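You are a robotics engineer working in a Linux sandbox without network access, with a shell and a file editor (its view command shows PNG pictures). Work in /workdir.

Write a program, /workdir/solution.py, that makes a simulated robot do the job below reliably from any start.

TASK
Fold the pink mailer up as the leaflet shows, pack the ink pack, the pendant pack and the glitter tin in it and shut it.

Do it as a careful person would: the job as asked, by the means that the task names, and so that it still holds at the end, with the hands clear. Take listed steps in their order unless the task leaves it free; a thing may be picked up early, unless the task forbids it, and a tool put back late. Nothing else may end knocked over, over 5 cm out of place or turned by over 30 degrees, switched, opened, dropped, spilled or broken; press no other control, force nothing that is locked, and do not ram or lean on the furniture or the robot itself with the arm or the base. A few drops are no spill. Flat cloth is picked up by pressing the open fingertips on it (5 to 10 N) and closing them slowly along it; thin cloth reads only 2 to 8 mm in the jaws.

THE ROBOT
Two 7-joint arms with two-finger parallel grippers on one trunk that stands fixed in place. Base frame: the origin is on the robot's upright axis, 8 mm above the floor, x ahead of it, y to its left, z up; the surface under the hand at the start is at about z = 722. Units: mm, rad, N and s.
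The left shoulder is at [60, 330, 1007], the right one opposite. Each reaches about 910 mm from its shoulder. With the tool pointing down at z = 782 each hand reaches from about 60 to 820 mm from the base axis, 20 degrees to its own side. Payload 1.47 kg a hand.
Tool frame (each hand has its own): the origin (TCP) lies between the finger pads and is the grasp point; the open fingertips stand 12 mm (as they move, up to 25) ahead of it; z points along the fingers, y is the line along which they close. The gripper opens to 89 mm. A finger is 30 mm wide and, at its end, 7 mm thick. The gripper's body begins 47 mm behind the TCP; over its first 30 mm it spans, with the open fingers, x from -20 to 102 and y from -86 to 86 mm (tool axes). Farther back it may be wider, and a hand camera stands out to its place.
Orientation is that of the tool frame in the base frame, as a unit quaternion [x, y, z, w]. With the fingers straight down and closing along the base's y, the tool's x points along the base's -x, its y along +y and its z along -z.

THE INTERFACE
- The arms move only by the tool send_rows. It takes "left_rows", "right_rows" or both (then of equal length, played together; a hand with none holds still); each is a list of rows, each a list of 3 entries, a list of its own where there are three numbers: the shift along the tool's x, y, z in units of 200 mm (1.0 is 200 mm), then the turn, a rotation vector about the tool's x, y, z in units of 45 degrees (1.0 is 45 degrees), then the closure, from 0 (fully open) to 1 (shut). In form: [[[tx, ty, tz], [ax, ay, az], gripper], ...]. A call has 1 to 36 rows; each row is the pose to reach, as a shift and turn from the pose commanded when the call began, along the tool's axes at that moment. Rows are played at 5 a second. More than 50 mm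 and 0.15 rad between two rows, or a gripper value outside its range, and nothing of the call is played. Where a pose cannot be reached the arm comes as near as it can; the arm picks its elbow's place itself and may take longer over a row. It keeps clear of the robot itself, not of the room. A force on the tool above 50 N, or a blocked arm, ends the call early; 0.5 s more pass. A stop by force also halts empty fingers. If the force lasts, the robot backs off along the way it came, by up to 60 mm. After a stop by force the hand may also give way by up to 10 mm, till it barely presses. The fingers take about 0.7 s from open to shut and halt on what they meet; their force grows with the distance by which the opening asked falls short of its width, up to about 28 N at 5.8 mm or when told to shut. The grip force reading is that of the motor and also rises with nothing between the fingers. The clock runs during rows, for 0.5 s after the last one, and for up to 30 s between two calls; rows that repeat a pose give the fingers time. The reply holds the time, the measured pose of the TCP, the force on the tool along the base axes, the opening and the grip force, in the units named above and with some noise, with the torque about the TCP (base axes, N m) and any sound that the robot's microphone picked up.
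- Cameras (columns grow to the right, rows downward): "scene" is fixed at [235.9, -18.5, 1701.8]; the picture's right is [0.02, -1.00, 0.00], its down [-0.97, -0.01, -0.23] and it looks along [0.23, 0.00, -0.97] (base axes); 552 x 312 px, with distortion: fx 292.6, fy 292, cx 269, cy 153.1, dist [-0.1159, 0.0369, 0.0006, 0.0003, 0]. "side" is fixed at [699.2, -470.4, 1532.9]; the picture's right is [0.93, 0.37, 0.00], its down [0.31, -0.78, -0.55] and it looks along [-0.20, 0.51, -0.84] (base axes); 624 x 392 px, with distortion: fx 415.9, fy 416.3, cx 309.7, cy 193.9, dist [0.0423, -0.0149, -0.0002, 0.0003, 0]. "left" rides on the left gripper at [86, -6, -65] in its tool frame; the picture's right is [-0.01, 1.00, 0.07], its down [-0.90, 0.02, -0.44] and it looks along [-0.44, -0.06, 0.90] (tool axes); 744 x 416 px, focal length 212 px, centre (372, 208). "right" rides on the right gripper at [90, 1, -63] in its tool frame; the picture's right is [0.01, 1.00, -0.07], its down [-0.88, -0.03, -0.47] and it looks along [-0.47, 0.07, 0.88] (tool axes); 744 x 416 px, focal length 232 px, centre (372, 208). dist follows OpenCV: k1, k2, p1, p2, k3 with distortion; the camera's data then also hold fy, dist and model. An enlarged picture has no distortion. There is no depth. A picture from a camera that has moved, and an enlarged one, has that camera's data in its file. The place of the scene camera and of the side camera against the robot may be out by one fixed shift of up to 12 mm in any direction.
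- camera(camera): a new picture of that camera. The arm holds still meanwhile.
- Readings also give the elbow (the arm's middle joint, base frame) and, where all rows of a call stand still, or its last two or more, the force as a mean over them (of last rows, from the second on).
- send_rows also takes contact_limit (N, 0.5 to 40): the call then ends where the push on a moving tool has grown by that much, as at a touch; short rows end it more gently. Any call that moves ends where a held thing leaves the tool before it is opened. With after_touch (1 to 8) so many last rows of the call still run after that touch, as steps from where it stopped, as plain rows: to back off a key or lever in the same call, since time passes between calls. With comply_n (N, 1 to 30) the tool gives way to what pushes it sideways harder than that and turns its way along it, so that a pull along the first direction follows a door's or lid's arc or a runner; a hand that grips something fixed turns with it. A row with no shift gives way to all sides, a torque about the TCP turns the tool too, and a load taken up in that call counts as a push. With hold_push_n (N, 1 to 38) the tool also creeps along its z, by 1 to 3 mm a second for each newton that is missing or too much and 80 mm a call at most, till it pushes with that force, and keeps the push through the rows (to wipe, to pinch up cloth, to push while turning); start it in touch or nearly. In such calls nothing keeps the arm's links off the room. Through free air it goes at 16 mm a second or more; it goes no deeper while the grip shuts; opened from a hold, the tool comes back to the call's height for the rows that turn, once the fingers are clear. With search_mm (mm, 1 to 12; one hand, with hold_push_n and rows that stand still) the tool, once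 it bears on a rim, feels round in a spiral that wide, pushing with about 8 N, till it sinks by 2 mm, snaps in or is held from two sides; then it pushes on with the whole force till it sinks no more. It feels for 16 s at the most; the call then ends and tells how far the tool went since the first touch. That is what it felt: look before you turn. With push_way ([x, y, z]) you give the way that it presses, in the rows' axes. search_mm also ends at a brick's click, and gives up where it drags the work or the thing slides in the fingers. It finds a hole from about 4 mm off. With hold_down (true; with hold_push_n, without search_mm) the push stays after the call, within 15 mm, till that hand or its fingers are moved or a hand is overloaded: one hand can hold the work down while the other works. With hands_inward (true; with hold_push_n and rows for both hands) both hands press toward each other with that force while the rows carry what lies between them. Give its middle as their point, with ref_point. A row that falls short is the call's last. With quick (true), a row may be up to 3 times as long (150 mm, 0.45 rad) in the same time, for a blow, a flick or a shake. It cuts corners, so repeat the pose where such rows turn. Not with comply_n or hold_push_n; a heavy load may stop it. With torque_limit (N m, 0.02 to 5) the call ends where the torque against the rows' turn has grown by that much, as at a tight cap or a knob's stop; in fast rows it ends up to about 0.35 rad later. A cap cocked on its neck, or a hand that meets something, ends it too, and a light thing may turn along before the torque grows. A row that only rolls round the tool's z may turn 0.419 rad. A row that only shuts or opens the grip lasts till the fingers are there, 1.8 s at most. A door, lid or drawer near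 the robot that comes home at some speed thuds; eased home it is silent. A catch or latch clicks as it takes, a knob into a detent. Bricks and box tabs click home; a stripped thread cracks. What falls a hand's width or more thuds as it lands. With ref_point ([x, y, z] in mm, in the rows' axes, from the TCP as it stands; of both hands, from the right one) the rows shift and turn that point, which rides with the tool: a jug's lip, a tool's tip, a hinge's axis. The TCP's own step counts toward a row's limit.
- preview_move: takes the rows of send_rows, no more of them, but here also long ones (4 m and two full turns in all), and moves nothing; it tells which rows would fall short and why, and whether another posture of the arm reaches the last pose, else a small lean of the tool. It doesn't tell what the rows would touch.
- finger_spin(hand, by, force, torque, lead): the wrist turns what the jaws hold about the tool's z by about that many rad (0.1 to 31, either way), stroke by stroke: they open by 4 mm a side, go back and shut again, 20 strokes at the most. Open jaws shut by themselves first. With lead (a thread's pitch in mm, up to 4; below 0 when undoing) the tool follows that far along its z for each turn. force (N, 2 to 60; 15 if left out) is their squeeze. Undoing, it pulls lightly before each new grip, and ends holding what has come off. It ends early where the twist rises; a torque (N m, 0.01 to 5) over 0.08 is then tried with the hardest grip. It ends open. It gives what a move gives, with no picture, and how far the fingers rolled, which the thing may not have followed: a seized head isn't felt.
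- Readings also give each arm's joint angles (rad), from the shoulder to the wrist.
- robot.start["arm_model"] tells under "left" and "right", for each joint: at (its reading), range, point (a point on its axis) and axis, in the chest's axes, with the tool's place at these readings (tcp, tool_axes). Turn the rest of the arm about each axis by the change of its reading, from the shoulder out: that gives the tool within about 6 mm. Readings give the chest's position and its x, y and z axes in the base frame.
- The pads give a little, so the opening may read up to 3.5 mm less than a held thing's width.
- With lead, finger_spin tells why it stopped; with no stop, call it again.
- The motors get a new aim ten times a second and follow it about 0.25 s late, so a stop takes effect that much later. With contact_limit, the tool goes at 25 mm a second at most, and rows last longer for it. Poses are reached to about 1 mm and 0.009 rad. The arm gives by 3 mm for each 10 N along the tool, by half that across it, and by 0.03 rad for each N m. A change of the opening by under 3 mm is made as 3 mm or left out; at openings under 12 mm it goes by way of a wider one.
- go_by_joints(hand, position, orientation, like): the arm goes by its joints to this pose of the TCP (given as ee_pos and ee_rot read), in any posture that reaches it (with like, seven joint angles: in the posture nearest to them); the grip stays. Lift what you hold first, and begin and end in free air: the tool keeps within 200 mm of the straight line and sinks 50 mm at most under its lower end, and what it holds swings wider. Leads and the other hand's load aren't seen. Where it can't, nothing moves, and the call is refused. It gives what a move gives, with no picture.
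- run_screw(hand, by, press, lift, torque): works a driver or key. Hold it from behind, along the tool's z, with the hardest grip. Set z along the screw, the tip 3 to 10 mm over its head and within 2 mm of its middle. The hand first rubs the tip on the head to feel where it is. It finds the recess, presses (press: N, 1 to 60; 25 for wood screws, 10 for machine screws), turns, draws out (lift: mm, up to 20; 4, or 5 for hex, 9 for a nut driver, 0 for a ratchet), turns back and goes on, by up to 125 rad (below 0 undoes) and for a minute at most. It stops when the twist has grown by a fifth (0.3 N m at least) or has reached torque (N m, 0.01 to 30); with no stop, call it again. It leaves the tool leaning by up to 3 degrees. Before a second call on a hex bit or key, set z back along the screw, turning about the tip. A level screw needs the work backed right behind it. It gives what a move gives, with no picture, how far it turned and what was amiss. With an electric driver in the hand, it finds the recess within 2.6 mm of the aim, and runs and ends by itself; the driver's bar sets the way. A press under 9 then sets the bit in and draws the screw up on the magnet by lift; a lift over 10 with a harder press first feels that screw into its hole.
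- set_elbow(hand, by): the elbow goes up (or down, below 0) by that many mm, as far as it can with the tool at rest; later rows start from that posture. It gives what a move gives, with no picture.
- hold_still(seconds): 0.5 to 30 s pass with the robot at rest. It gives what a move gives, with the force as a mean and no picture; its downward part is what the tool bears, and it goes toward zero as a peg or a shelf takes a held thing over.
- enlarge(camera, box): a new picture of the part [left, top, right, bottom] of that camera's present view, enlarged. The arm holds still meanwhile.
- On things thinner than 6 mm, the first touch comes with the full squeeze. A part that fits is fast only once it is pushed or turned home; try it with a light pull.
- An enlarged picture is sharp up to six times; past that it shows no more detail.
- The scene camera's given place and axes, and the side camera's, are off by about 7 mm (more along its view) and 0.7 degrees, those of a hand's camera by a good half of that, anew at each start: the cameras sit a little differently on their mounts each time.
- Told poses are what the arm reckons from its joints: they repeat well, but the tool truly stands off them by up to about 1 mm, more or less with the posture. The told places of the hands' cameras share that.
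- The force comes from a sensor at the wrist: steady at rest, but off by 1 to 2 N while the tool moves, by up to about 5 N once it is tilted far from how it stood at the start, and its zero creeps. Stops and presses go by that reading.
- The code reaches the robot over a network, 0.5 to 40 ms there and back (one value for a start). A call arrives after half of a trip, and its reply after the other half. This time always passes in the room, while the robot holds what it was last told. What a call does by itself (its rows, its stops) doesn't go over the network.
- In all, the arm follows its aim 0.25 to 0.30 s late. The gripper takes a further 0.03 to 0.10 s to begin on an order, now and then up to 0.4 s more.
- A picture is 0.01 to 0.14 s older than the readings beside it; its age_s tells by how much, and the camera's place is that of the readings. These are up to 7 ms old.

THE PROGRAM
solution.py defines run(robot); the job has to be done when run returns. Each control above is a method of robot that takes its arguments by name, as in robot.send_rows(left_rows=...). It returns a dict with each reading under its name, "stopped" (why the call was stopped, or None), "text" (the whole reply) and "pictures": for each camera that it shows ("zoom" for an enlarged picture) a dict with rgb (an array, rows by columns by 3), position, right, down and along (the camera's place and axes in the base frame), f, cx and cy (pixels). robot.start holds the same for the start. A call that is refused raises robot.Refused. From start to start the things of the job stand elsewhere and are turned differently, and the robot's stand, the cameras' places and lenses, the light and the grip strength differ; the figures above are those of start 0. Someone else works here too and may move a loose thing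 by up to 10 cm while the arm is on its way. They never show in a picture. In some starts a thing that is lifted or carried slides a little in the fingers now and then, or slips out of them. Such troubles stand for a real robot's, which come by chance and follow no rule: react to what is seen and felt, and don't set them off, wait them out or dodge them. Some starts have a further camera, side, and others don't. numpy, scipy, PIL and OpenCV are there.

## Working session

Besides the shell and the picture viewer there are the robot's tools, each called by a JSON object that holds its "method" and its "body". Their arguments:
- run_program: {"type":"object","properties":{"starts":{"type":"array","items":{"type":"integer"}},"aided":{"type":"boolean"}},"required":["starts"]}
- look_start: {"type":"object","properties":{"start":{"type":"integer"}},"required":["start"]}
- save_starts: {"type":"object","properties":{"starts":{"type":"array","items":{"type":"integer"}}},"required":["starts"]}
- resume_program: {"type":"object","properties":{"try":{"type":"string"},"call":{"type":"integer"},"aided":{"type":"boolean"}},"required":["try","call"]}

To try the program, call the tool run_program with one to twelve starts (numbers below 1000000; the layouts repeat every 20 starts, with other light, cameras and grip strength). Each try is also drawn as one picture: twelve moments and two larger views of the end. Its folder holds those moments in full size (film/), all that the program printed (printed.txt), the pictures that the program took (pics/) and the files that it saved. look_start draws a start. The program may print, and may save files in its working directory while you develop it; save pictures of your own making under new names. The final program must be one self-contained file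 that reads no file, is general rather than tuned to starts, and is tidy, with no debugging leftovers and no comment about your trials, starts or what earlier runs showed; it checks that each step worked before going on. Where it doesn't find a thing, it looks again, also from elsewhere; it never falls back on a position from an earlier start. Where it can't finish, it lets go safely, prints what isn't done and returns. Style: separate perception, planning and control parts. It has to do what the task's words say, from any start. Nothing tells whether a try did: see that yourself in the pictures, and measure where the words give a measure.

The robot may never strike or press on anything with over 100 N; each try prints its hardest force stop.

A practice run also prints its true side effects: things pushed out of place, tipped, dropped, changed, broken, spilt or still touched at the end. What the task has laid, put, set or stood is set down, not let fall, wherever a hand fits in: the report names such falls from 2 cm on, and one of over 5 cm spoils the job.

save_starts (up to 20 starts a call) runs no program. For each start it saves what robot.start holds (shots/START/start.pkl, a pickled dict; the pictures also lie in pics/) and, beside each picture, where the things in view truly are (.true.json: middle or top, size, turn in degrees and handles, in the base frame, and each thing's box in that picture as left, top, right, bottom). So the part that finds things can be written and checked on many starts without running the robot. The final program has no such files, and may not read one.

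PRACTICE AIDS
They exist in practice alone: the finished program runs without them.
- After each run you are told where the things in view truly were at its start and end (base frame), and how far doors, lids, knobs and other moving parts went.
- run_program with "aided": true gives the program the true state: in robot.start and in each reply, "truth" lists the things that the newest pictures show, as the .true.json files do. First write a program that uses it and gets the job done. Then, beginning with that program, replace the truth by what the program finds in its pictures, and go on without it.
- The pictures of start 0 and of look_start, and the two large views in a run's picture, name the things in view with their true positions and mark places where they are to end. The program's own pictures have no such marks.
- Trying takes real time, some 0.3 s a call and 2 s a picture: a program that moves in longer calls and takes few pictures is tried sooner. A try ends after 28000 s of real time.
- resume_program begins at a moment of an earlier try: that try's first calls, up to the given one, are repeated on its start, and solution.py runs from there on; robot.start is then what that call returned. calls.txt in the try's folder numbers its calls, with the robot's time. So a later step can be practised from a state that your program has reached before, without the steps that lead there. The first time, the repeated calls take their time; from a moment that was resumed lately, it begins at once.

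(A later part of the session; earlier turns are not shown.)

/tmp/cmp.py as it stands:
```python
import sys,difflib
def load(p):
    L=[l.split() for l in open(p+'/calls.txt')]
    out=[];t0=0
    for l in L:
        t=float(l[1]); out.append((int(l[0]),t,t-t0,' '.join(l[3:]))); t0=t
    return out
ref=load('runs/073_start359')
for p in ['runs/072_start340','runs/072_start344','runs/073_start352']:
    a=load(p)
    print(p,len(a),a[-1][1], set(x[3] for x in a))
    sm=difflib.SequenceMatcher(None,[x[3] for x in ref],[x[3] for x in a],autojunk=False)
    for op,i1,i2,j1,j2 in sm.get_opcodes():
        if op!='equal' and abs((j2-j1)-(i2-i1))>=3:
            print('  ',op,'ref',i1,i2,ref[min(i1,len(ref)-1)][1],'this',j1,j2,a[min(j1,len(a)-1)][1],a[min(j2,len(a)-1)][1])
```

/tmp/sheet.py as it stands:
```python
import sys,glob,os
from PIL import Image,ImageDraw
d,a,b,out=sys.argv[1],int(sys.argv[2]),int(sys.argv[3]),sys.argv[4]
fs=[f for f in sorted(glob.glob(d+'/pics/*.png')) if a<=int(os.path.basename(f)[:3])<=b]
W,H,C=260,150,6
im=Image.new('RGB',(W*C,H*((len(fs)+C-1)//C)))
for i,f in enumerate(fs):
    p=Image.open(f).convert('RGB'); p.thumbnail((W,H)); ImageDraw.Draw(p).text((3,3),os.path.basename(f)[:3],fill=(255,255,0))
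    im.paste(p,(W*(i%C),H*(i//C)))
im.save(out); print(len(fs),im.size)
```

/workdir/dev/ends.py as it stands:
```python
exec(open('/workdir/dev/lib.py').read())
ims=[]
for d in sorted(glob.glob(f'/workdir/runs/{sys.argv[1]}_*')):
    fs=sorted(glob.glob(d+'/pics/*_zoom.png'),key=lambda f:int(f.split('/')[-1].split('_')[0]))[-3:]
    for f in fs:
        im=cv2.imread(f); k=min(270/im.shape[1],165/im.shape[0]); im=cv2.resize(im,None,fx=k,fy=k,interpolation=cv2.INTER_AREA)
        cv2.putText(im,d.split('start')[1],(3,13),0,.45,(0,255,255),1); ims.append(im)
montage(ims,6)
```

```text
truly, at the end (base frame, mm): pink mailer middle [437.0, -66.0, 737.0], turned -86.0 degrees; ink pack middle [433.0, -102.0, 747.0], turned 3.0 degrees; pink mailer inside top [441.0, -66.0, 738.0], turned -86.0 degrees; pendant pack middle [467.0, -29.0, 747.0], turned -176.0 degrees; glitter tin middle [409.0, -30.0, 747.0], turned -154.0 degrees; pink mailer right wall top middle [444.0, -176.0, 805.0], turned to 91.6 degrees (shut 90.0, open 0.0); pink mailer left wall top middle [429.0, 44.0, 805.0], turned to 88.0 degrees (shut 90.0, open 0.0); pink mailer right outer wall middle [444.0, -179.0, 771.0], turned to 89.6 degrees (shut 90.0, open 0.0); pink mailer right inner wall middle [444.0, -172.0, 771.0], turned to 87.8 degrees (shut 90.0, open 0.0); pink mailer right front ear middle [405.0, -179.0, 770.0], turned to 89.6 degrees (shut 90.0, open 0.0); pink mailer right lid wing middle [443.0, -164.0, 777.0], turned to 98.6 degrees (shut 90.0, open 0.0); pink mailer left front ear middle [390.0, 41.0, 770.0], turned to 89.6 degrees (shut 90.0, open 0.0); pink mailer right back ear middle [482.0, -173.0, 769.0], turned to 89.6 degrees (shut 90.0, open 0.0); pink mailer left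 outer wall middle [429.0, 47.0, 771.0], turned to 89.6 degrees (shut 90.0, open 0.0); pink mailer left inner wall middle [429.0, 40.0, 772.0], turned to 91.4 degrees (shut 90.0, open 0.0); pink mailer left lid wing middle [429.0, 31.0, 777.0], turned to 99.7 degrees (shut 90.0, open 0.0)
truly, parts that move: pink mailer left inner wall turns from 90 (shut) to 0 (open) degrees: 0 at the start, 0 to 109.5 on the way, 91.4 at the end; pink mailer left wall top turns from 90 (shut) to 0 (open) degrees: 0 at the start, 0 to 98.9 on the way, 88 at the end; pink mailer right outer wall turns from 90 (shut) to 0 (open) degrees: 0 at the start, 0 to 90.4 on the way, 89.6 at the end; pink mailer right wall top turns from 90 (shut) to 0 (open) degrees: 0 at the start, -0.2 to 99.6 on the way, 91.6 at the end; pink mailer left outer wall turns from 90 (shut) to 0 (open) degrees: 0 at the start, 0 to 90.4 on the way, 89.6 at the end; pink mailer right inner wall turns from 90 (shut) to 0 (open) degrees: 0 at the start, 0 to 109.4 on the way, 87.8 at the end; pink mailer left back ear turns from 90 (shut) to 0 (open) degrees: 0 at the start, -9.4 to 163.9 on the way, 89.6 at the end; pink mailer right back ear turns from 90 (shut) to 0 (open) degrees: 0 at the start, -9.4 to 168.5 on the way, 89.6 at the end
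The mailer is folded, packed and shut.

start 366: the program ran to its end; ended at 627 s after 461 calls; force stops 0; side effects: none; picture: runs/078_start366/film.png
truly, at the start (base frame, mm): pink mailer middle [397.0, 66.0, 737.0], turned -90.0 degrees; ink pack middle [738.0, -178.0, 745.0], turned 104.0 degrees; pink mailer inside top [401.0, 66.0, 739.0], turned -90.0 degrees; pendant pack middle [557.0, 277.0, 745.0], turned 175.0 degrees; glitter tin middle [688.0, 272.0, 744.0], turned -73.0 degrees; pink mailer right back ear middle [502.0, -77.0, 737.0], turned to 0.0 degrees (shut 90.0, open 0.0); pink mailer right outer wall middle [397.0, -82.0, 737.0], turned to 0.0 degrees (shut 90.0, open 0.0); pink mailer right wall top middle [397.0, -119.0, 737.0], turned to 0.0 degrees (shut 90.0, open 0.0); pink mailer right inner wall middle [397.0, -156.0, 737.0], turned to 0.0 degrees (shut 90.0, open 0.0); pink mailer right lid wing middle [609.0, -62.0, 737.0], turned to 0.0 degrees (shut 90.0, open 0.0); pink mailer back wall middle [503.0, 66.0, 737.0], turned to -0.0 degrees (shut 90.0, open 0.0); pink mailer right front ear middle [293.0, -77.0, 737.0], turned to -0.0 degrees (shut 90.0, open 0.0); pink mailer left wall top middle [397.0, 250.0, 737.0], turned to 0.0 degrees (shut 90.0, open 0.0); pink mailer left outer wall middle [397.0, 213.0, 737.0], turned to 0.0 degrees (shut 90.0, open 0.0); pink mailer left inner wall middle [397.0, 287.0, 737.0], turned to 0.0 degrees (shut 90.0, open 0.0); pink mailer left back ear middle [502.0, 208.0, 737.0], turned to 0.0 degrees (shut 90.0, open 0.0)
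truly, at the end (base frame, mm): pink mailer middle [441.0, 55.0, 737.0], turned -94.0 degrees; ink pack middle [433.0, 18.0, 748.0], turned 176.0 degrees; pink mailer inside top [445.0, 55.0, 739.0], turned -94.0 degrees; pendant pack middle [471.0, 86.0, 748.0], turned -94.0 degrees; glitter tin middle [415.0, 93.0, 747.0], turned -168.0 degrees; pink mailer left wall top middle [449.0, 165.0, 805.0], turned to 93.1 degrees (shut 90.0, open 0.0); pink mailer right wall top middle [433.0, -54.0, 806.0], turned to 88.9 degrees (shut 90.0, open 0.0); pink mailer left outer wall middle [449.0, 169.0, 772.0], turned to 89.6 degrees (shut 90.0, open 0.0); pink mailer right outer wall middle [432.0, -58.0, 772.0], turned to 89.6 degrees (shut 90.0, open 0.0); pink mailer right front ear middle [393.0, -51.0, 771.0], turned to 89.6 degrees (shut 90.0, open 0.0); pink mailer left front ear middle [410.0, 168.0, 771.0], turned to 89.6 degrees (shut 90.0, open 0.0); pink mailer left inner wall middle [449.0, 162.0, 772.0], turned to 86.3 degrees (shut 90.0, open 0.0); pink mailer left lid wing middle [448.0, 154.0, 778.0], turned to 97.7 degrees (shut 90.0, open 0.0); pink mailer right inner wall middle [433.0, -51.0, 772.0], turned to 90.5 degrees (shut 90.0, open 0.0); pink mailer right lid wing middle [433.0, -43.0, 778.0], turned to 97.6 degrees (shut 90.0, open 0.0); pink mailer left back ear middle [487.0, 162.0, 770.0], turned to 89.6 degrees (shut 90.0, open 0.0)
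truly, parts that move: pink mailer right back ear turns from 90 (shut) to 0 (open) degrees: 0 at the start, -9.3 to 165.1 on the way, 89.6 at the end; pink mailer right outer wall turns from 90 (shut) to 0 (open) degrees: 0 at the start, 0 to 90.4 on the way, 89.6 at the end; pink mailer right wall top turns from 90 (shut) to 0 (open) degrees: 0 at the start, 0 to 99.3 on the way, 88.9 at the end; pink mailer right inner wall turns from 90 (shut) to 0 (open) degrees: 0 at the start, 0 to 109.5 on the way, 90.5 at the end; pink mailer right lid wing turns from 90 (shut) to 0 (open) degrees: 0 at the start, 0 to 165 on the way, 97.6 at the end; pink mailer back wall turns from 90 (shut) to 0 (open) degrees: -0 at the start, -0 to 142.2 on the way, 91.1 at the end; pink mailer right front ear turns from 90 (shut) to 0 (open) degrees: -0 at the start, -11.5 to 171.4 on the way, 89.6 at the end; pink mailer left wall top turns from 90 (shut) to 0 (open) degrees: 0 at the start, -0.2 to 99.5 on the way, 93.1 at the end
The mailer is folded, packed and shut.

start 367: the program ran to its end; ended at 581 s after 445 calls; force stops 0; side effects: none; picture: runs/078_start367/film.png
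truly, at the start (base frame, mm): pink mailer middle [442.0, -100.0, 736.0], turned -92.0 degrees; ink pack middle [680.0, -333.0, 743.0], turned 154.0 degrees; pink mailer inside top [446.0, -101.0, 737.0], turned -92.0 degrees; pendant pack middle [616.0, 115.0, 743.0], turned -86.0 degrees; glitter tin middle [725.0, 161.0, 743.0], turned 100.0 degrees; pink mailer left inner wall middle [451.0, 121.0, 736.0], turned to 0.0 degrees (shut 90.0, open 0.0); pink mailer left wall top middle [449.0, 84.0, 736.0], turned to 0.0 degrees (shut 90.0, open 0.0); pink mailer left outer wall middle [448.0, 47.0, 736.0], turned to 0.0 degrees (shut 90.0, open 0.0); pink mailer left front ear middle [344.0, 46.0, 736.0], turned to -0.0 degrees (shut 90.0, open 0.0); pink mailer left back ear middle [552.0, 37.0, 736.0], turned to 0.0 degrees (shut 90.0, open 0.0); pink mailer right outer wall middle [435.0, -248.0, 736.0], turned to 0.0 degrees (shut 90.0, open 0.0); pink mailer right wall top middle [434.0, -285.0, 736.0], turned to 0.0 degrees (shut 90.0, open 0.0); pink mailer right front ear middle [331.0, -238.0, 736.0], turned to -0.0 degrees (shut 90.0, open 0.0); pink mailer front wall middle [336.0, -96.0, 736.0], turned to 0.0 degrees (shut 90.0, open 0.0); pink mailer right back ear middle [540.0, -247.0, 736.0], turned to 0.0 degrees (shut 90.0, open 0.0); pink mailer right inner wall middle [432.0, -322.0, 736.0], turned to 0.0 degrees (shut 90.0, open 0.0)
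truly, at the end (base frame, mm): pink mailer middle [462.0, -94.0, 736.0], turned -86.0 degrees; ink pack middle [456.0, -130.0, 746.0], turned -176.0 degrees; pink mailer inside top [466.0, -94.0, 737.0], turned -86.0 degrees; pendant pack middle [486.0, -57.0, 746.0], turned -175.0 degrees; glitter tin middle [429.0, -59.0, 746.0], turned 77.0 degrees; pink mailer right wall top middle [470.0, -204.0, 804.0], turned to 91.3 degrees (shut 90.0, open 0.0); pink mailer left wall top middle [453.0, 16.0, 804.0], turned to 88.8 degrees (shut 90.0, open 0.0); pink mailer right outer wall middle [470.0, -207.0, 770.0], turned to 89.6 degrees (shut 90.0, open 0.0); pink mailer right front ear middle [431.0, -207.0, 769.0], turned to 89.6 degrees (shut 90.0, open 0.0); pink mailer right inner wall middle [470.0, -200.0, 770.0], turned to 88.1 degrees (shut 90.0, open 0.0); pink mailer right lid wing middle [468.0, -192.0, 776.0], turned to 99.0 degrees (shut 90.0, open 0.0); pink mailer left outer wall middle [453.0, 19.0, 770.0], turned to 89.6 degrees (shut 90.0, open 0.0); pink mailer left front ear middle [414.0, 13.0, 769.0], turned to 89.6 degrees (shut 90.0, open 0.0); pink mailer right back ear middle [508.0, -201.0, 768.0], turned to 89.6 degrees (shut 90.0, open 0.0); pink mailer left inner wall middle [454.0, 12.0, 770.0], turned to 90.6 degrees (shut 90.0, open 0.0); pink mailer left lid wing middle [454.0, 4.0, 776.0], turned to 96.8 degrees (shut 90.0, open 0.0)
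truly, parts that move: pink mailer left inner wall turns from 90 (shut) to 0 (open) degrees: 0 at the start, 0 to 109.1 on the way, 90.6 at the end; pink mailer left wall top turns from 90 (shut) to 0 (open) degrees: 0 at the start, 0 to 99.5 on the way, 88.8 at the end; pink mailer left outer wall turns from 90 (shut) to 0 (open) degrees: 0 at the start, 0 to 90.4 on the way, 89.6 at the end; pink mailer left front ear turns from 90 (shut) to 0 (open) degrees: -0 at the start, -10 to 172 on the way, 89.6 at the end; pink mailer left back ear turns from 90 (shut) to 0 (open) degrees: 0 at the start, -9.2 to 161.2 on the way, 89.6 at the end; pink mailer right outer wall turns from 90 (shut) to 0 (open) degrees: 0 at the start, -0.1 to 90.4 on the way, 89.6 at the end; pink mailer right wall top turns from 90 (shut) to 0 (open) degrees: 0 at the start, -0.2 to 99.6 on the way, 91.3 at the end; pink mailer right front ear turns from 90 (shut) to 0 (open) degrees: -0 at the start, -10 to 169.7 on the way, 89.6 at the end
The mailer is folded, packed and shut.

start 372: the program ran to its end; ended at 587 s after 443 calls; force stops 0; side effects: none; picture: runs/078_start372/film.png
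truly, at the start (base frame, mm): pink mailer middle [407.0, 116.0, 737.0], turned -109.0 degrees; ink pack middle [611.0, -226.0, 744.0], turned 167.0 degrees; pink mailer inside top [411.0, 114.0, 738.0], turned -109.0 degrees; pendant pack middle [766.0, 129.0, 744.0], turned -89.0 degrees; glitter tin middle [607.0, 272.0, 743.0], turned -94.0 degrees; pink mailer right back ear middle [458.0, -53.0, 737.0], turned to 0.0 degrees (shut 90.0, open 0.0); pink mailer right wall top middle [346.0, -59.0, 737.0], turned to 0.0 degrees (shut 90.0, open 0.0); pink mailer right inner wall middle [334.0, -93.0, 737.0], turned to 0.0 degrees (shut 90.0, open 0.0); pink mailer right lid wing middle [564.0, -75.0, 737.0], turned to 0.0 degrees (shut 90.0, open 0.0); pink mailer right outer wall middle [358.0, -23.0, 737.0], turned to 0.0 degrees (shut 90.0, open 0.0); pink mailer back wall middle [507.0, 81.0, 737.0], turned to -0.0 degrees (shut 90.0, open 0.0); pink mailer left outer wall middle [456.0, 255.0, 737.0], turned to 0.0 degrees (shut 90.0, open 0.0); pink mailer left front ear middle [356.0, 285.0, 737.0], turned to -0.0 degrees (shut 90.0, open 0.0); pink mailer left wall top middle [469.0, 290.0, 737.0], turned to 0.0 degrees (shut 90.0, open 0.0); pink mailer lid middle [605.0, 46.0, 737.0], turned to -0.0 degrees (shut 90.0, open 0.0); pink mailer right front ear middle [262.0, 16.0, 737.0], turned to -0.0 degrees (shut 90.0, open 0.0)
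truly, at the end (base frame, mm): pink mailer middle [435.0, 102.0, 737.0], turned -94.0 degrees; ink pack middle [427.0, 65.0, 747.0], turned 177.0 degrees; pink mailer inside top [439.0, 102.0, 738.0], turned -94.0 degrees; pendant pack middle [464.0, 131.0, 747.0], turned -94.0 degrees; glitter tin middle [410.0, 138.0, 746.0], turned -22.0 degrees; pink mailer right wall top middle [427.0, -8.0, 805.0], turned to 88.6 degrees (shut 90.0, open 0.0); pink mailer left wall top middle [443.0, 212.0, 805.0], turned to 91.4 degrees (shut 90.0, open 0.0); pink mailer left outer wall middle [443.0, 216.0, 771.0], turned to 89.6 degrees (shut 90.0, open 0.0); pink mailer right outer wall middle [427.0, -11.0, 771.0], turned to 89.6 degrees (shut 90.0, open 0.0); pink mailer left front ear middle [404.0, 215.0, 770.0], turned to 89.6 degrees (shut 90.0, open 0.0); pink mailer right front ear middle [388.0, -5.0, 770.0], turned to 89.6 degrees (shut 90.0, open 0.0); pink mailer left inner wall middle [443.0, 208.0, 771.0], turned to 88.0 degrees (shut 90.0, open 0.0); pink mailer right inner wall middle [428.0, -4.0, 771.0], turned to 90.8 degrees (shut 90.0, open 0.0); pink mailer left lid wing middle [441.0, 200.0, 777.0], turned to 98.6 degrees (shut 90.0, open 0.0); pink mailer right lid wing middle [428.0, 4.0, 777.0], turned to 98.4 degrees (shut 90.0, open 0.0); pink mailer left back ear middle [481.0, 209.0, 769.0], turned to 89.6 degrees (shut 90.0, open 0.0)
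truly, parts that move: pink mailer right back ear turns from 90 (shut) to 0 (open) degrees: 0 at the start, -10.6 to 165 on the way, 89.6 at the end; pink mailer right wall top turns from 90 (shut) to 0 (open) degrees: 0 at the start, 0 to 99.3 on the way, 88.6 at the end; pink mailer right inner wall turns from 90 (shut) to 0 (open) degrees: 0 at the start, 0 to 108.3 on the way, 90.8 at the end; pink mailer right lid wing turns from 90 (shut) to 0 (open) degrees: 0 at the start, 0 to 165.8 on the way, 98.4 at the end; pink mailer right outer wall turns from 90 (shut) to 0 (open) degrees: 0 at the start, 0 to 90.4 on the way, 89.6 at the end; pink mailer back wall turns from 90 (shut) to 0 (open) degrees: -0 at the start, -0 to 143 on the way, 91.1 at the end; pink mailer left outer wall turns from 90 (shut) to 0 (open) degrees: 0 at the start, 0 to 90.4 on the way, 89.6 at the end; pink mailer left front ear turns from 90 (shut) to 0 (open) degrees: -0 at the start, -8.2 to 171.1 on the way, 89.6 at the end
The mailer is folded, packed and shut.

start 376: the program ran to its end; ended at 568 s after 427 calls; force stops 0; side effects: none; picture: runs/078_start376/film.png
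truly, at the start (base frame, mm): pink mailer middle [356.0, -7.0, 725.0], turned -91.0 degrees; ink pack middle [666.0, -235.0, 732.0], turned -160.0 degrees; pink mailer inside top [360.0, -7.0, 726.0], turned -91.0 degrees; pendant pack middle [704.0, 206.0, 732.0], turned 21.0 degrees; glitter tin middle [727.0, 114.0, 731.0], turned 80.0 degrees; pink mailer right back ear middle [457.0, -152.0, 725.0], turned to 0.0 degrees (shut 90.0, open 0.0); pink mailer right outer wall middle [353.0, -155.0, 725.0], turned to 0.0 degrees (shut 90.0, open 0.0); pink mailer right wall top middle [352.0, -192.0, 725.0], turned to 0.0 degrees (shut 90.0, open 0.0); pink mailer right inner wall middle [351.0, -229.0, 725.0], turned to 0.0 degrees (shut 90.0, open 0.0); pink mailer right lid wing middle [564.0, -139.0, 725.0], turned to 0.0 degrees (shut 90.0, open 0.0); pink mailer back wall middle [461.0, -9.0, 725.0], turned to -0.0 degrees (shut 90.0, open 0.0); pink mailer left inner wall middle [360.0, 214.0, 725.0], turned to 0.0 degrees (shut 90.0, open 0.0); pink mailer left wall top middle [359.0, 178.0, 725.0], turned to 0.0 degrees (shut 90.0, open 0.0); pink mailer left outer wall middle [359.0, 140.0, 725.0], turned to 0.0 degrees (shut 90.0, open 0.0); pink mailer left back ear middle [463.0, 133.0, 725.0], turned to 0.0 degrees (shut 90.0, open 0.0); pink mailer lid middle [565.0, -11.0, 725.0], turned to -0.0 degrees (shut 90.0, open 0.0)
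truly, at the end (base frame, mm): pink mailer middle [415.0, -12.0, 725.0], turned -94.0 degrees; ink pack middle [408.0, -49.0, 735.0], turned 176.0 degrees; pink mailer inside top [419.0, -12.0, 726.0], turned -94.0 degrees; pendant pack middle [444.0, 19.0, 735.0], turned 85.0 degrees; glitter tin middle [388.0, 25.0, 734.0], turned -179.0 degrees; pink mailer left wall top middle [423.0, 98.0, 793.0], turned to 92.0 degrees (shut 90.0, open 0.0); pink mailer right wall top middle [407.0, -122.0, 793.0], turned to 89.8 degrees (shut 90.0, open 0.0); pink mailer left outer wall middle [423.0, 101.0, 759.0], turned to 89.6 degrees (shut 90.0, open 0.0); pink mailer left front ear middle [383.0, 100.0, 758.0], turned to 89.6 degrees (shut 90.0, open 0.0); pink mailer left inner wall middle [423.0, 94.0, 759.0], turned to 87.4 degrees (shut 90.0, open 0.0); pink mailer left lid wing middle [421.0, 85.0, 765.0], turned to 100.0 degrees (shut 90.0, open 0.0); pink mailer right outer wall middle [407.0, -125.0, 759.0], turned to 89.6 degrees (shut 90.0, open 0.0); pink mailer right front ear middle [368.0, -119.0, 758.0], turned to 89.6 degrees (shut 90.0, open 0.0); pink mailer right inner wall middle [407.0, -118.0, 759.0], turned to 89.6 degrees (shut 90.0, open 0.0); pink mailer right lid wing middle [407.0, -110.0, 765.0], turned to 98.5 degrees (shut 90.0, open 0.0); pink mailer left back ear middle [461.0, 95.0, 757.0], turned to 89.6 degrees (shut 90.0, open 0.0)
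truly, parts that move: pink mailer right back ear turns from 90 (shut) to 0 (open) degrees: 0 at the start, -10.4 to 162.5 on the way, 89.6 at the end; pink mailer right outer wall turns from 90 (shut) to 0 (open) degrees: 0 at the start, 0 to 90.4 on the way, 89.6 at the end; pink mailer right wall top turns from 90 (shut) to 0 (open) degrees: 0 at the start, 0 to 99.4 on the way, 89.8 at the end; pink mailer right inner wall turns from 90 (shut) to 0 (open) degrees: 0 at the start, 0 to 108.7 on the way, 89.6 at the end; pink mailer right lid wing turns from 90 (shut) to 0 (open) degrees: 0 at the start, 0 to 165.8 on the way, 98.5 at the end; pink mailer back wall turns from 90 (shut) to 0 (open) degrees: -0 at the start, -0 to 142.9 on the way, 91.1 at the end; pink mailer left inner wall turns from 90 (shut) to 0 (open) degrees: 0 at the start, 0 to 108.8 on the way, 87.4 at the end; pink mailer left wall top turns from 90 (shut) to 0 (open) degrees: 0 at the start, -0.2 to 99.3 on the way, 92 at the end
The mailer is folded, packed and shut.
```

```bash
cd /workdir && md5sum solution.py runs/078_start360/solution.py && cp solution.py final_078.py && python3 dev/ends.py 078 && sed -i "s#for p in \[.*#for p in ['runs/078_start%d'%s for s in (362,364,366,367,372)]:#" /tmp/cmp.py && python3 /tmp/cmp.py
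```

```text
e99cfff551555d5f97cd6f75db03d3c9  solution.py
e99cfff551555d5f97cd6f75db03d3c9  runs/078_start360/solution.py
runs/078_start362 433 568.9 {'enlarge', 'send_rows', 'go_by_joints', 'hold_still'}
   insert ref 244 244 344.4 this 242 251 338.2 351.1
   replace ref 246 247 347.0 this 253 257 351.2 357.1
runs/078_start364 486 624.7 {'enlarge', 'send_rows', 'go_by_joints', 'hold_still'}
   insert ref 18 18 28.5 this 18 50 27.1 60.2
   insert ref 236 236 342.1 this 269 272 373.8 376.9
   insert ref 247 247 349.4 this 283 308 386.0 414.2
runs/078_start366 461 627.3 {'enlarge', 'send_rows', 'go_by_joints', 'hold_still'}
   insert ref 256 256 363.4 this 254 293 374.1 421.2
   delete ref 280 285 381.8 this 317 317 443.4 443.4
   insert ref 325 325 434.8 this 357 362 483.2 491.2
runs/078_start367 445 580.9 {'enlarge', 'send_rows', 'go_by_joints', 'hold_still'}
   delete ref 282 287 381.9 this 285 285 386.3 386.3
   insert ref 318 318 429.2 this 316 338 420.2 446.1
runs/078_start372 443 586.6 {'enlarge', 'send_rows', 'go_by_joints', 'hold_still'}
   insert ref 108 108 154.3 this 105 111 144.6 149.2
   insert ref 216 216 310.7 this 220 232 308.0 334.3
   insert ref 235 235 342.1 this 251 254 355.7 363.2
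```

View /workdir/v/b.png

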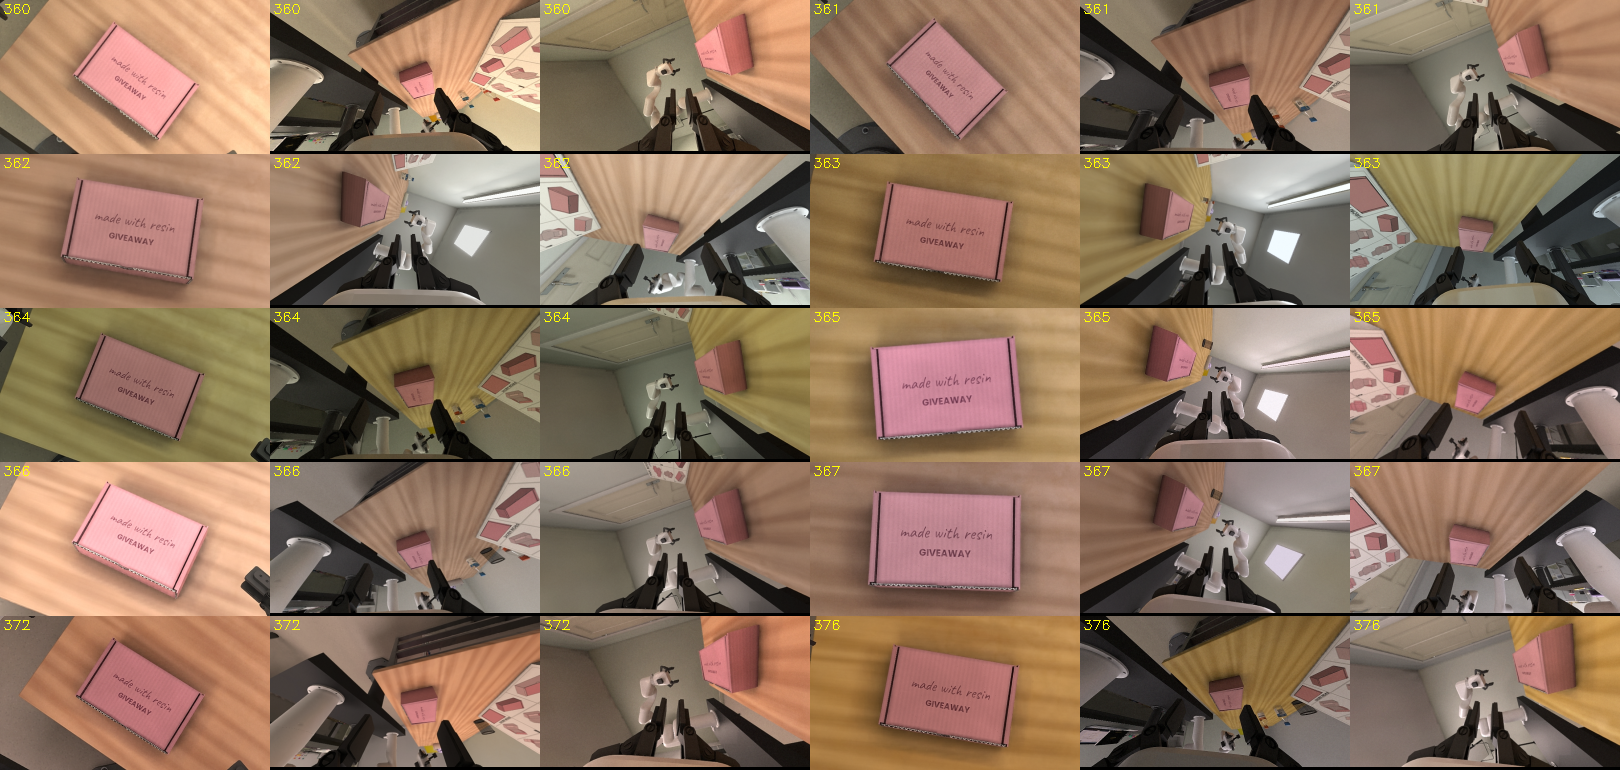

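```bash
cd /workdir && sed -i 's/W,H,C=260,150,6/W,H,C=190,108,8/' /tmp/sheet.py && python3 /tmp/sheet.py runs/078_start364 312 360 v/r1.png && python3 /tmp/sheet.py runs/078_start366 276 335 v/r2.png && python3 /tmp/sheet.py runs/078_start367 355 405 v/r3.png && python3 - <<'E'
from PIL import Image
ims=[Image.open(f'/workdir/v/r{i}.png') for i in (1,2,3)]
o=Image.new('RGB',(ims[0].width,sum(i.height+14 for i in ims)),'white'); y=0
for i in ims: o.paste(i,(0,y)); y+=i.height+14
o.save('/workdir/v/r.png'); print(o.size)
E
for x in "364 280 312" "366 246 296" "367 314 345"; do set -- $x; echo $1; awk -v a=$2 -v b=$3 '{d=$2-t; t=$2; if($1>=a&&$1<=b) printf "%s ", ($4=="enlarge"?"e":sprintf("%.1f",d))}' runs/078_start$1/calls.txt; echo; done
```

```text
25 (1520, 432)
27 (1520, 432)
25 (1520, 432)
(1520, 1338)
364
e e e 3.4 3.8 e 4.4 e 3.3 1.8 0.9 2.2 1.3 1.1 e e e e 4.1 1.4 1.0 1.3 1.6 e e e e e e 3.2 e 4.4 e 
366
6.6 e 5.1 e 3.1 1.7 1.2 0.8 4.4 2.3 0.8 e e e e e e 1.8 e e e 2.4 5.8 e 4.4 e 3.0 2.6 1.0 3.2 0.9 2.5 0.7 e e e e e e 3.6 e 4.4 e 3.1 1.8 1.0 1.3 1.9 e e e 
367
e e e 1.3 e e e e e e 1.7 e e e 2.3 5.2 e 4.0 e 2.7 1.8 0.9 1.9 1.9 2.5 0.7 e e e e e e 
```

View /workdir/v/r.png

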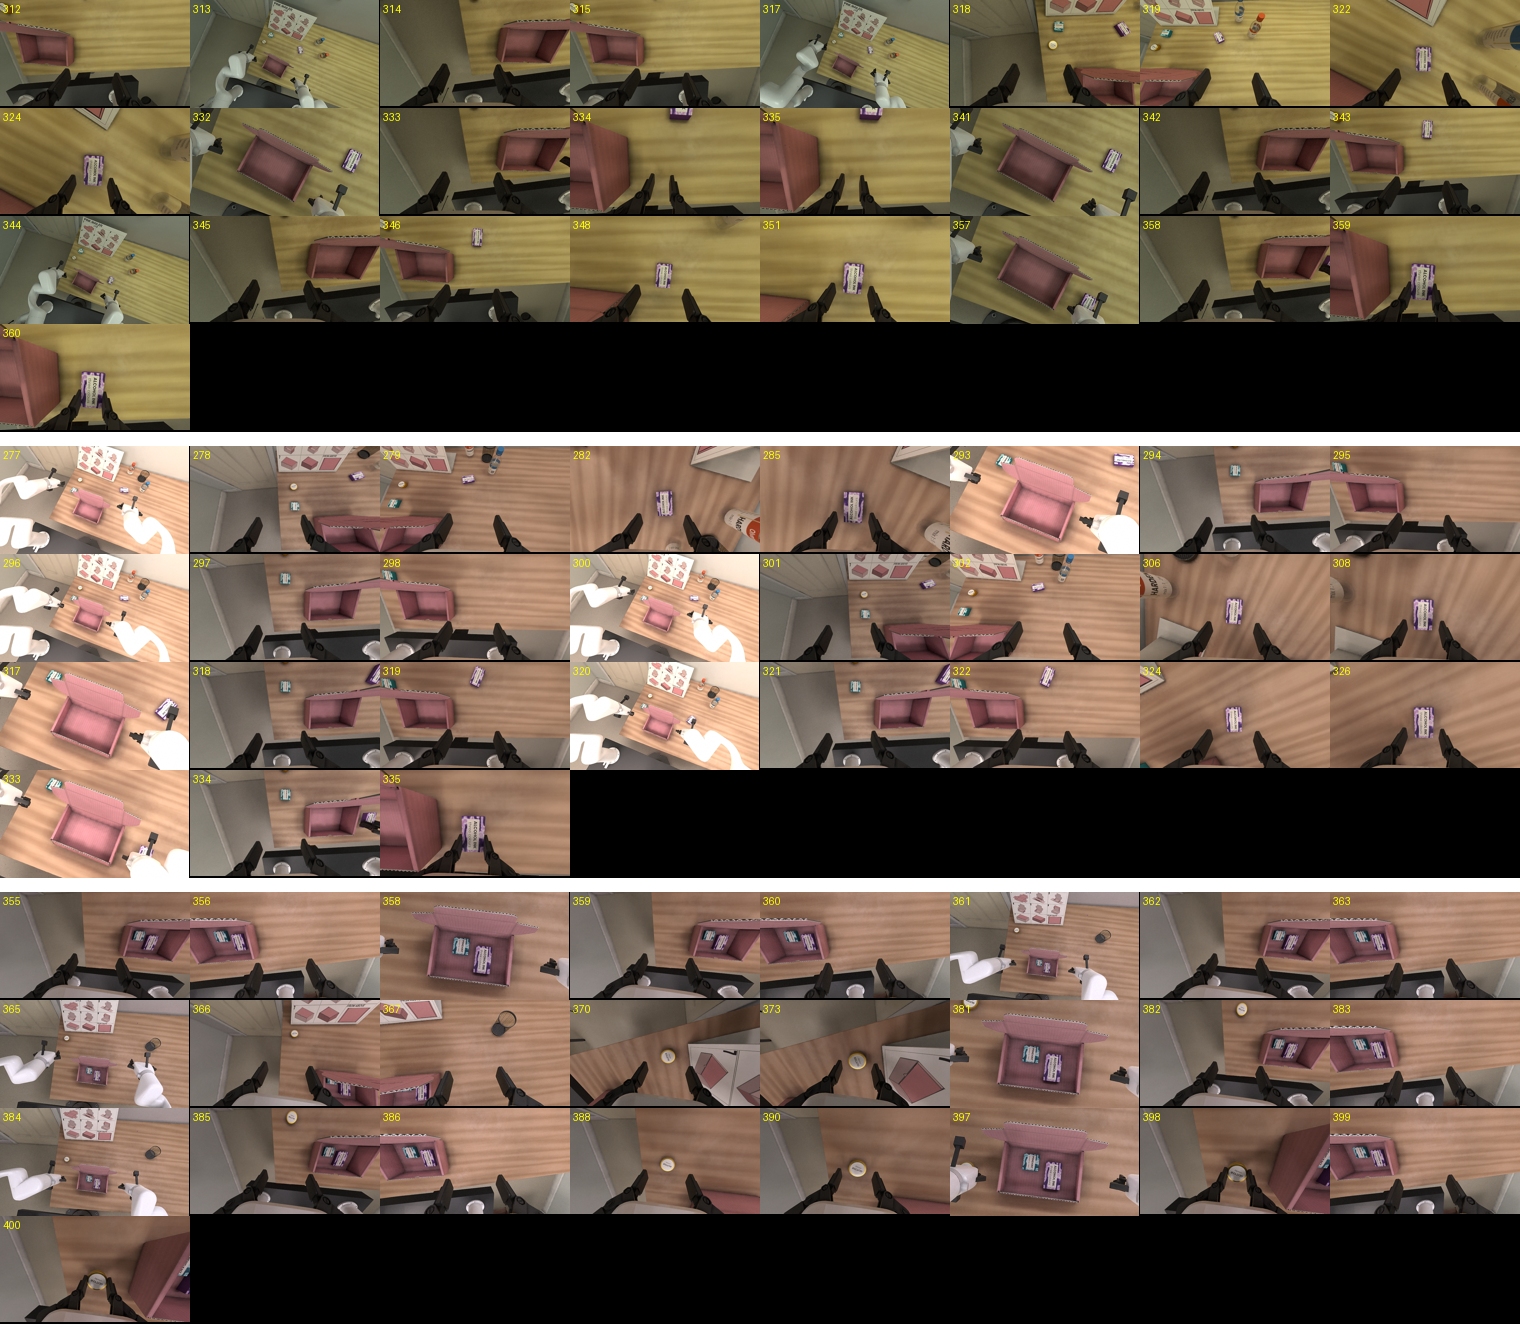

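```bash
cd /workdir && md5sum solution.py runs/078_start376/solution.py && python3 -m py_compile solution.py && echo compiles && grep -cE "truth|pickle|open\(|dev hooks" solution.py; grep -nE "^(import|from) " solution.py; for d in runs/078_*; do echo "$d: $(cat $d/printed.txt)"; done
```

```text
e99cfff551555d5f97cd6f75db03d3c9  solution.py
e99cfff551555d5f97cd6f75db03d3c9  runs/078_start376/solution.py
compiles
0
7:import re
8:from collections import namedtuple
9:from contextlib import suppress
10:from itertools import combinations
12:import cv2
13:import numpy as np
14:from scipy.spatial.transform import Rotation
runs/078_start360: The mailer is folded, packed and shut.
runs/078_start361: The mailer is folded, packed and shut.
runs/078_start362: The mailer is folded, packed and shut.
runs/078_start363: The mailer is folded, packed and shut.
runs/078_start364: The mailer is folded, packed and shut.
runs/078_start365: The mailer is folded, packed and shut.
runs/078_start366: The mailer is folded, packed and shut.
runs/078_start367: The mailer is folded, packed and shut.
runs/078_start372: The mailer is folded, packed and shut.
runs/078_start376: The mailer is folded, packed and shut.
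```

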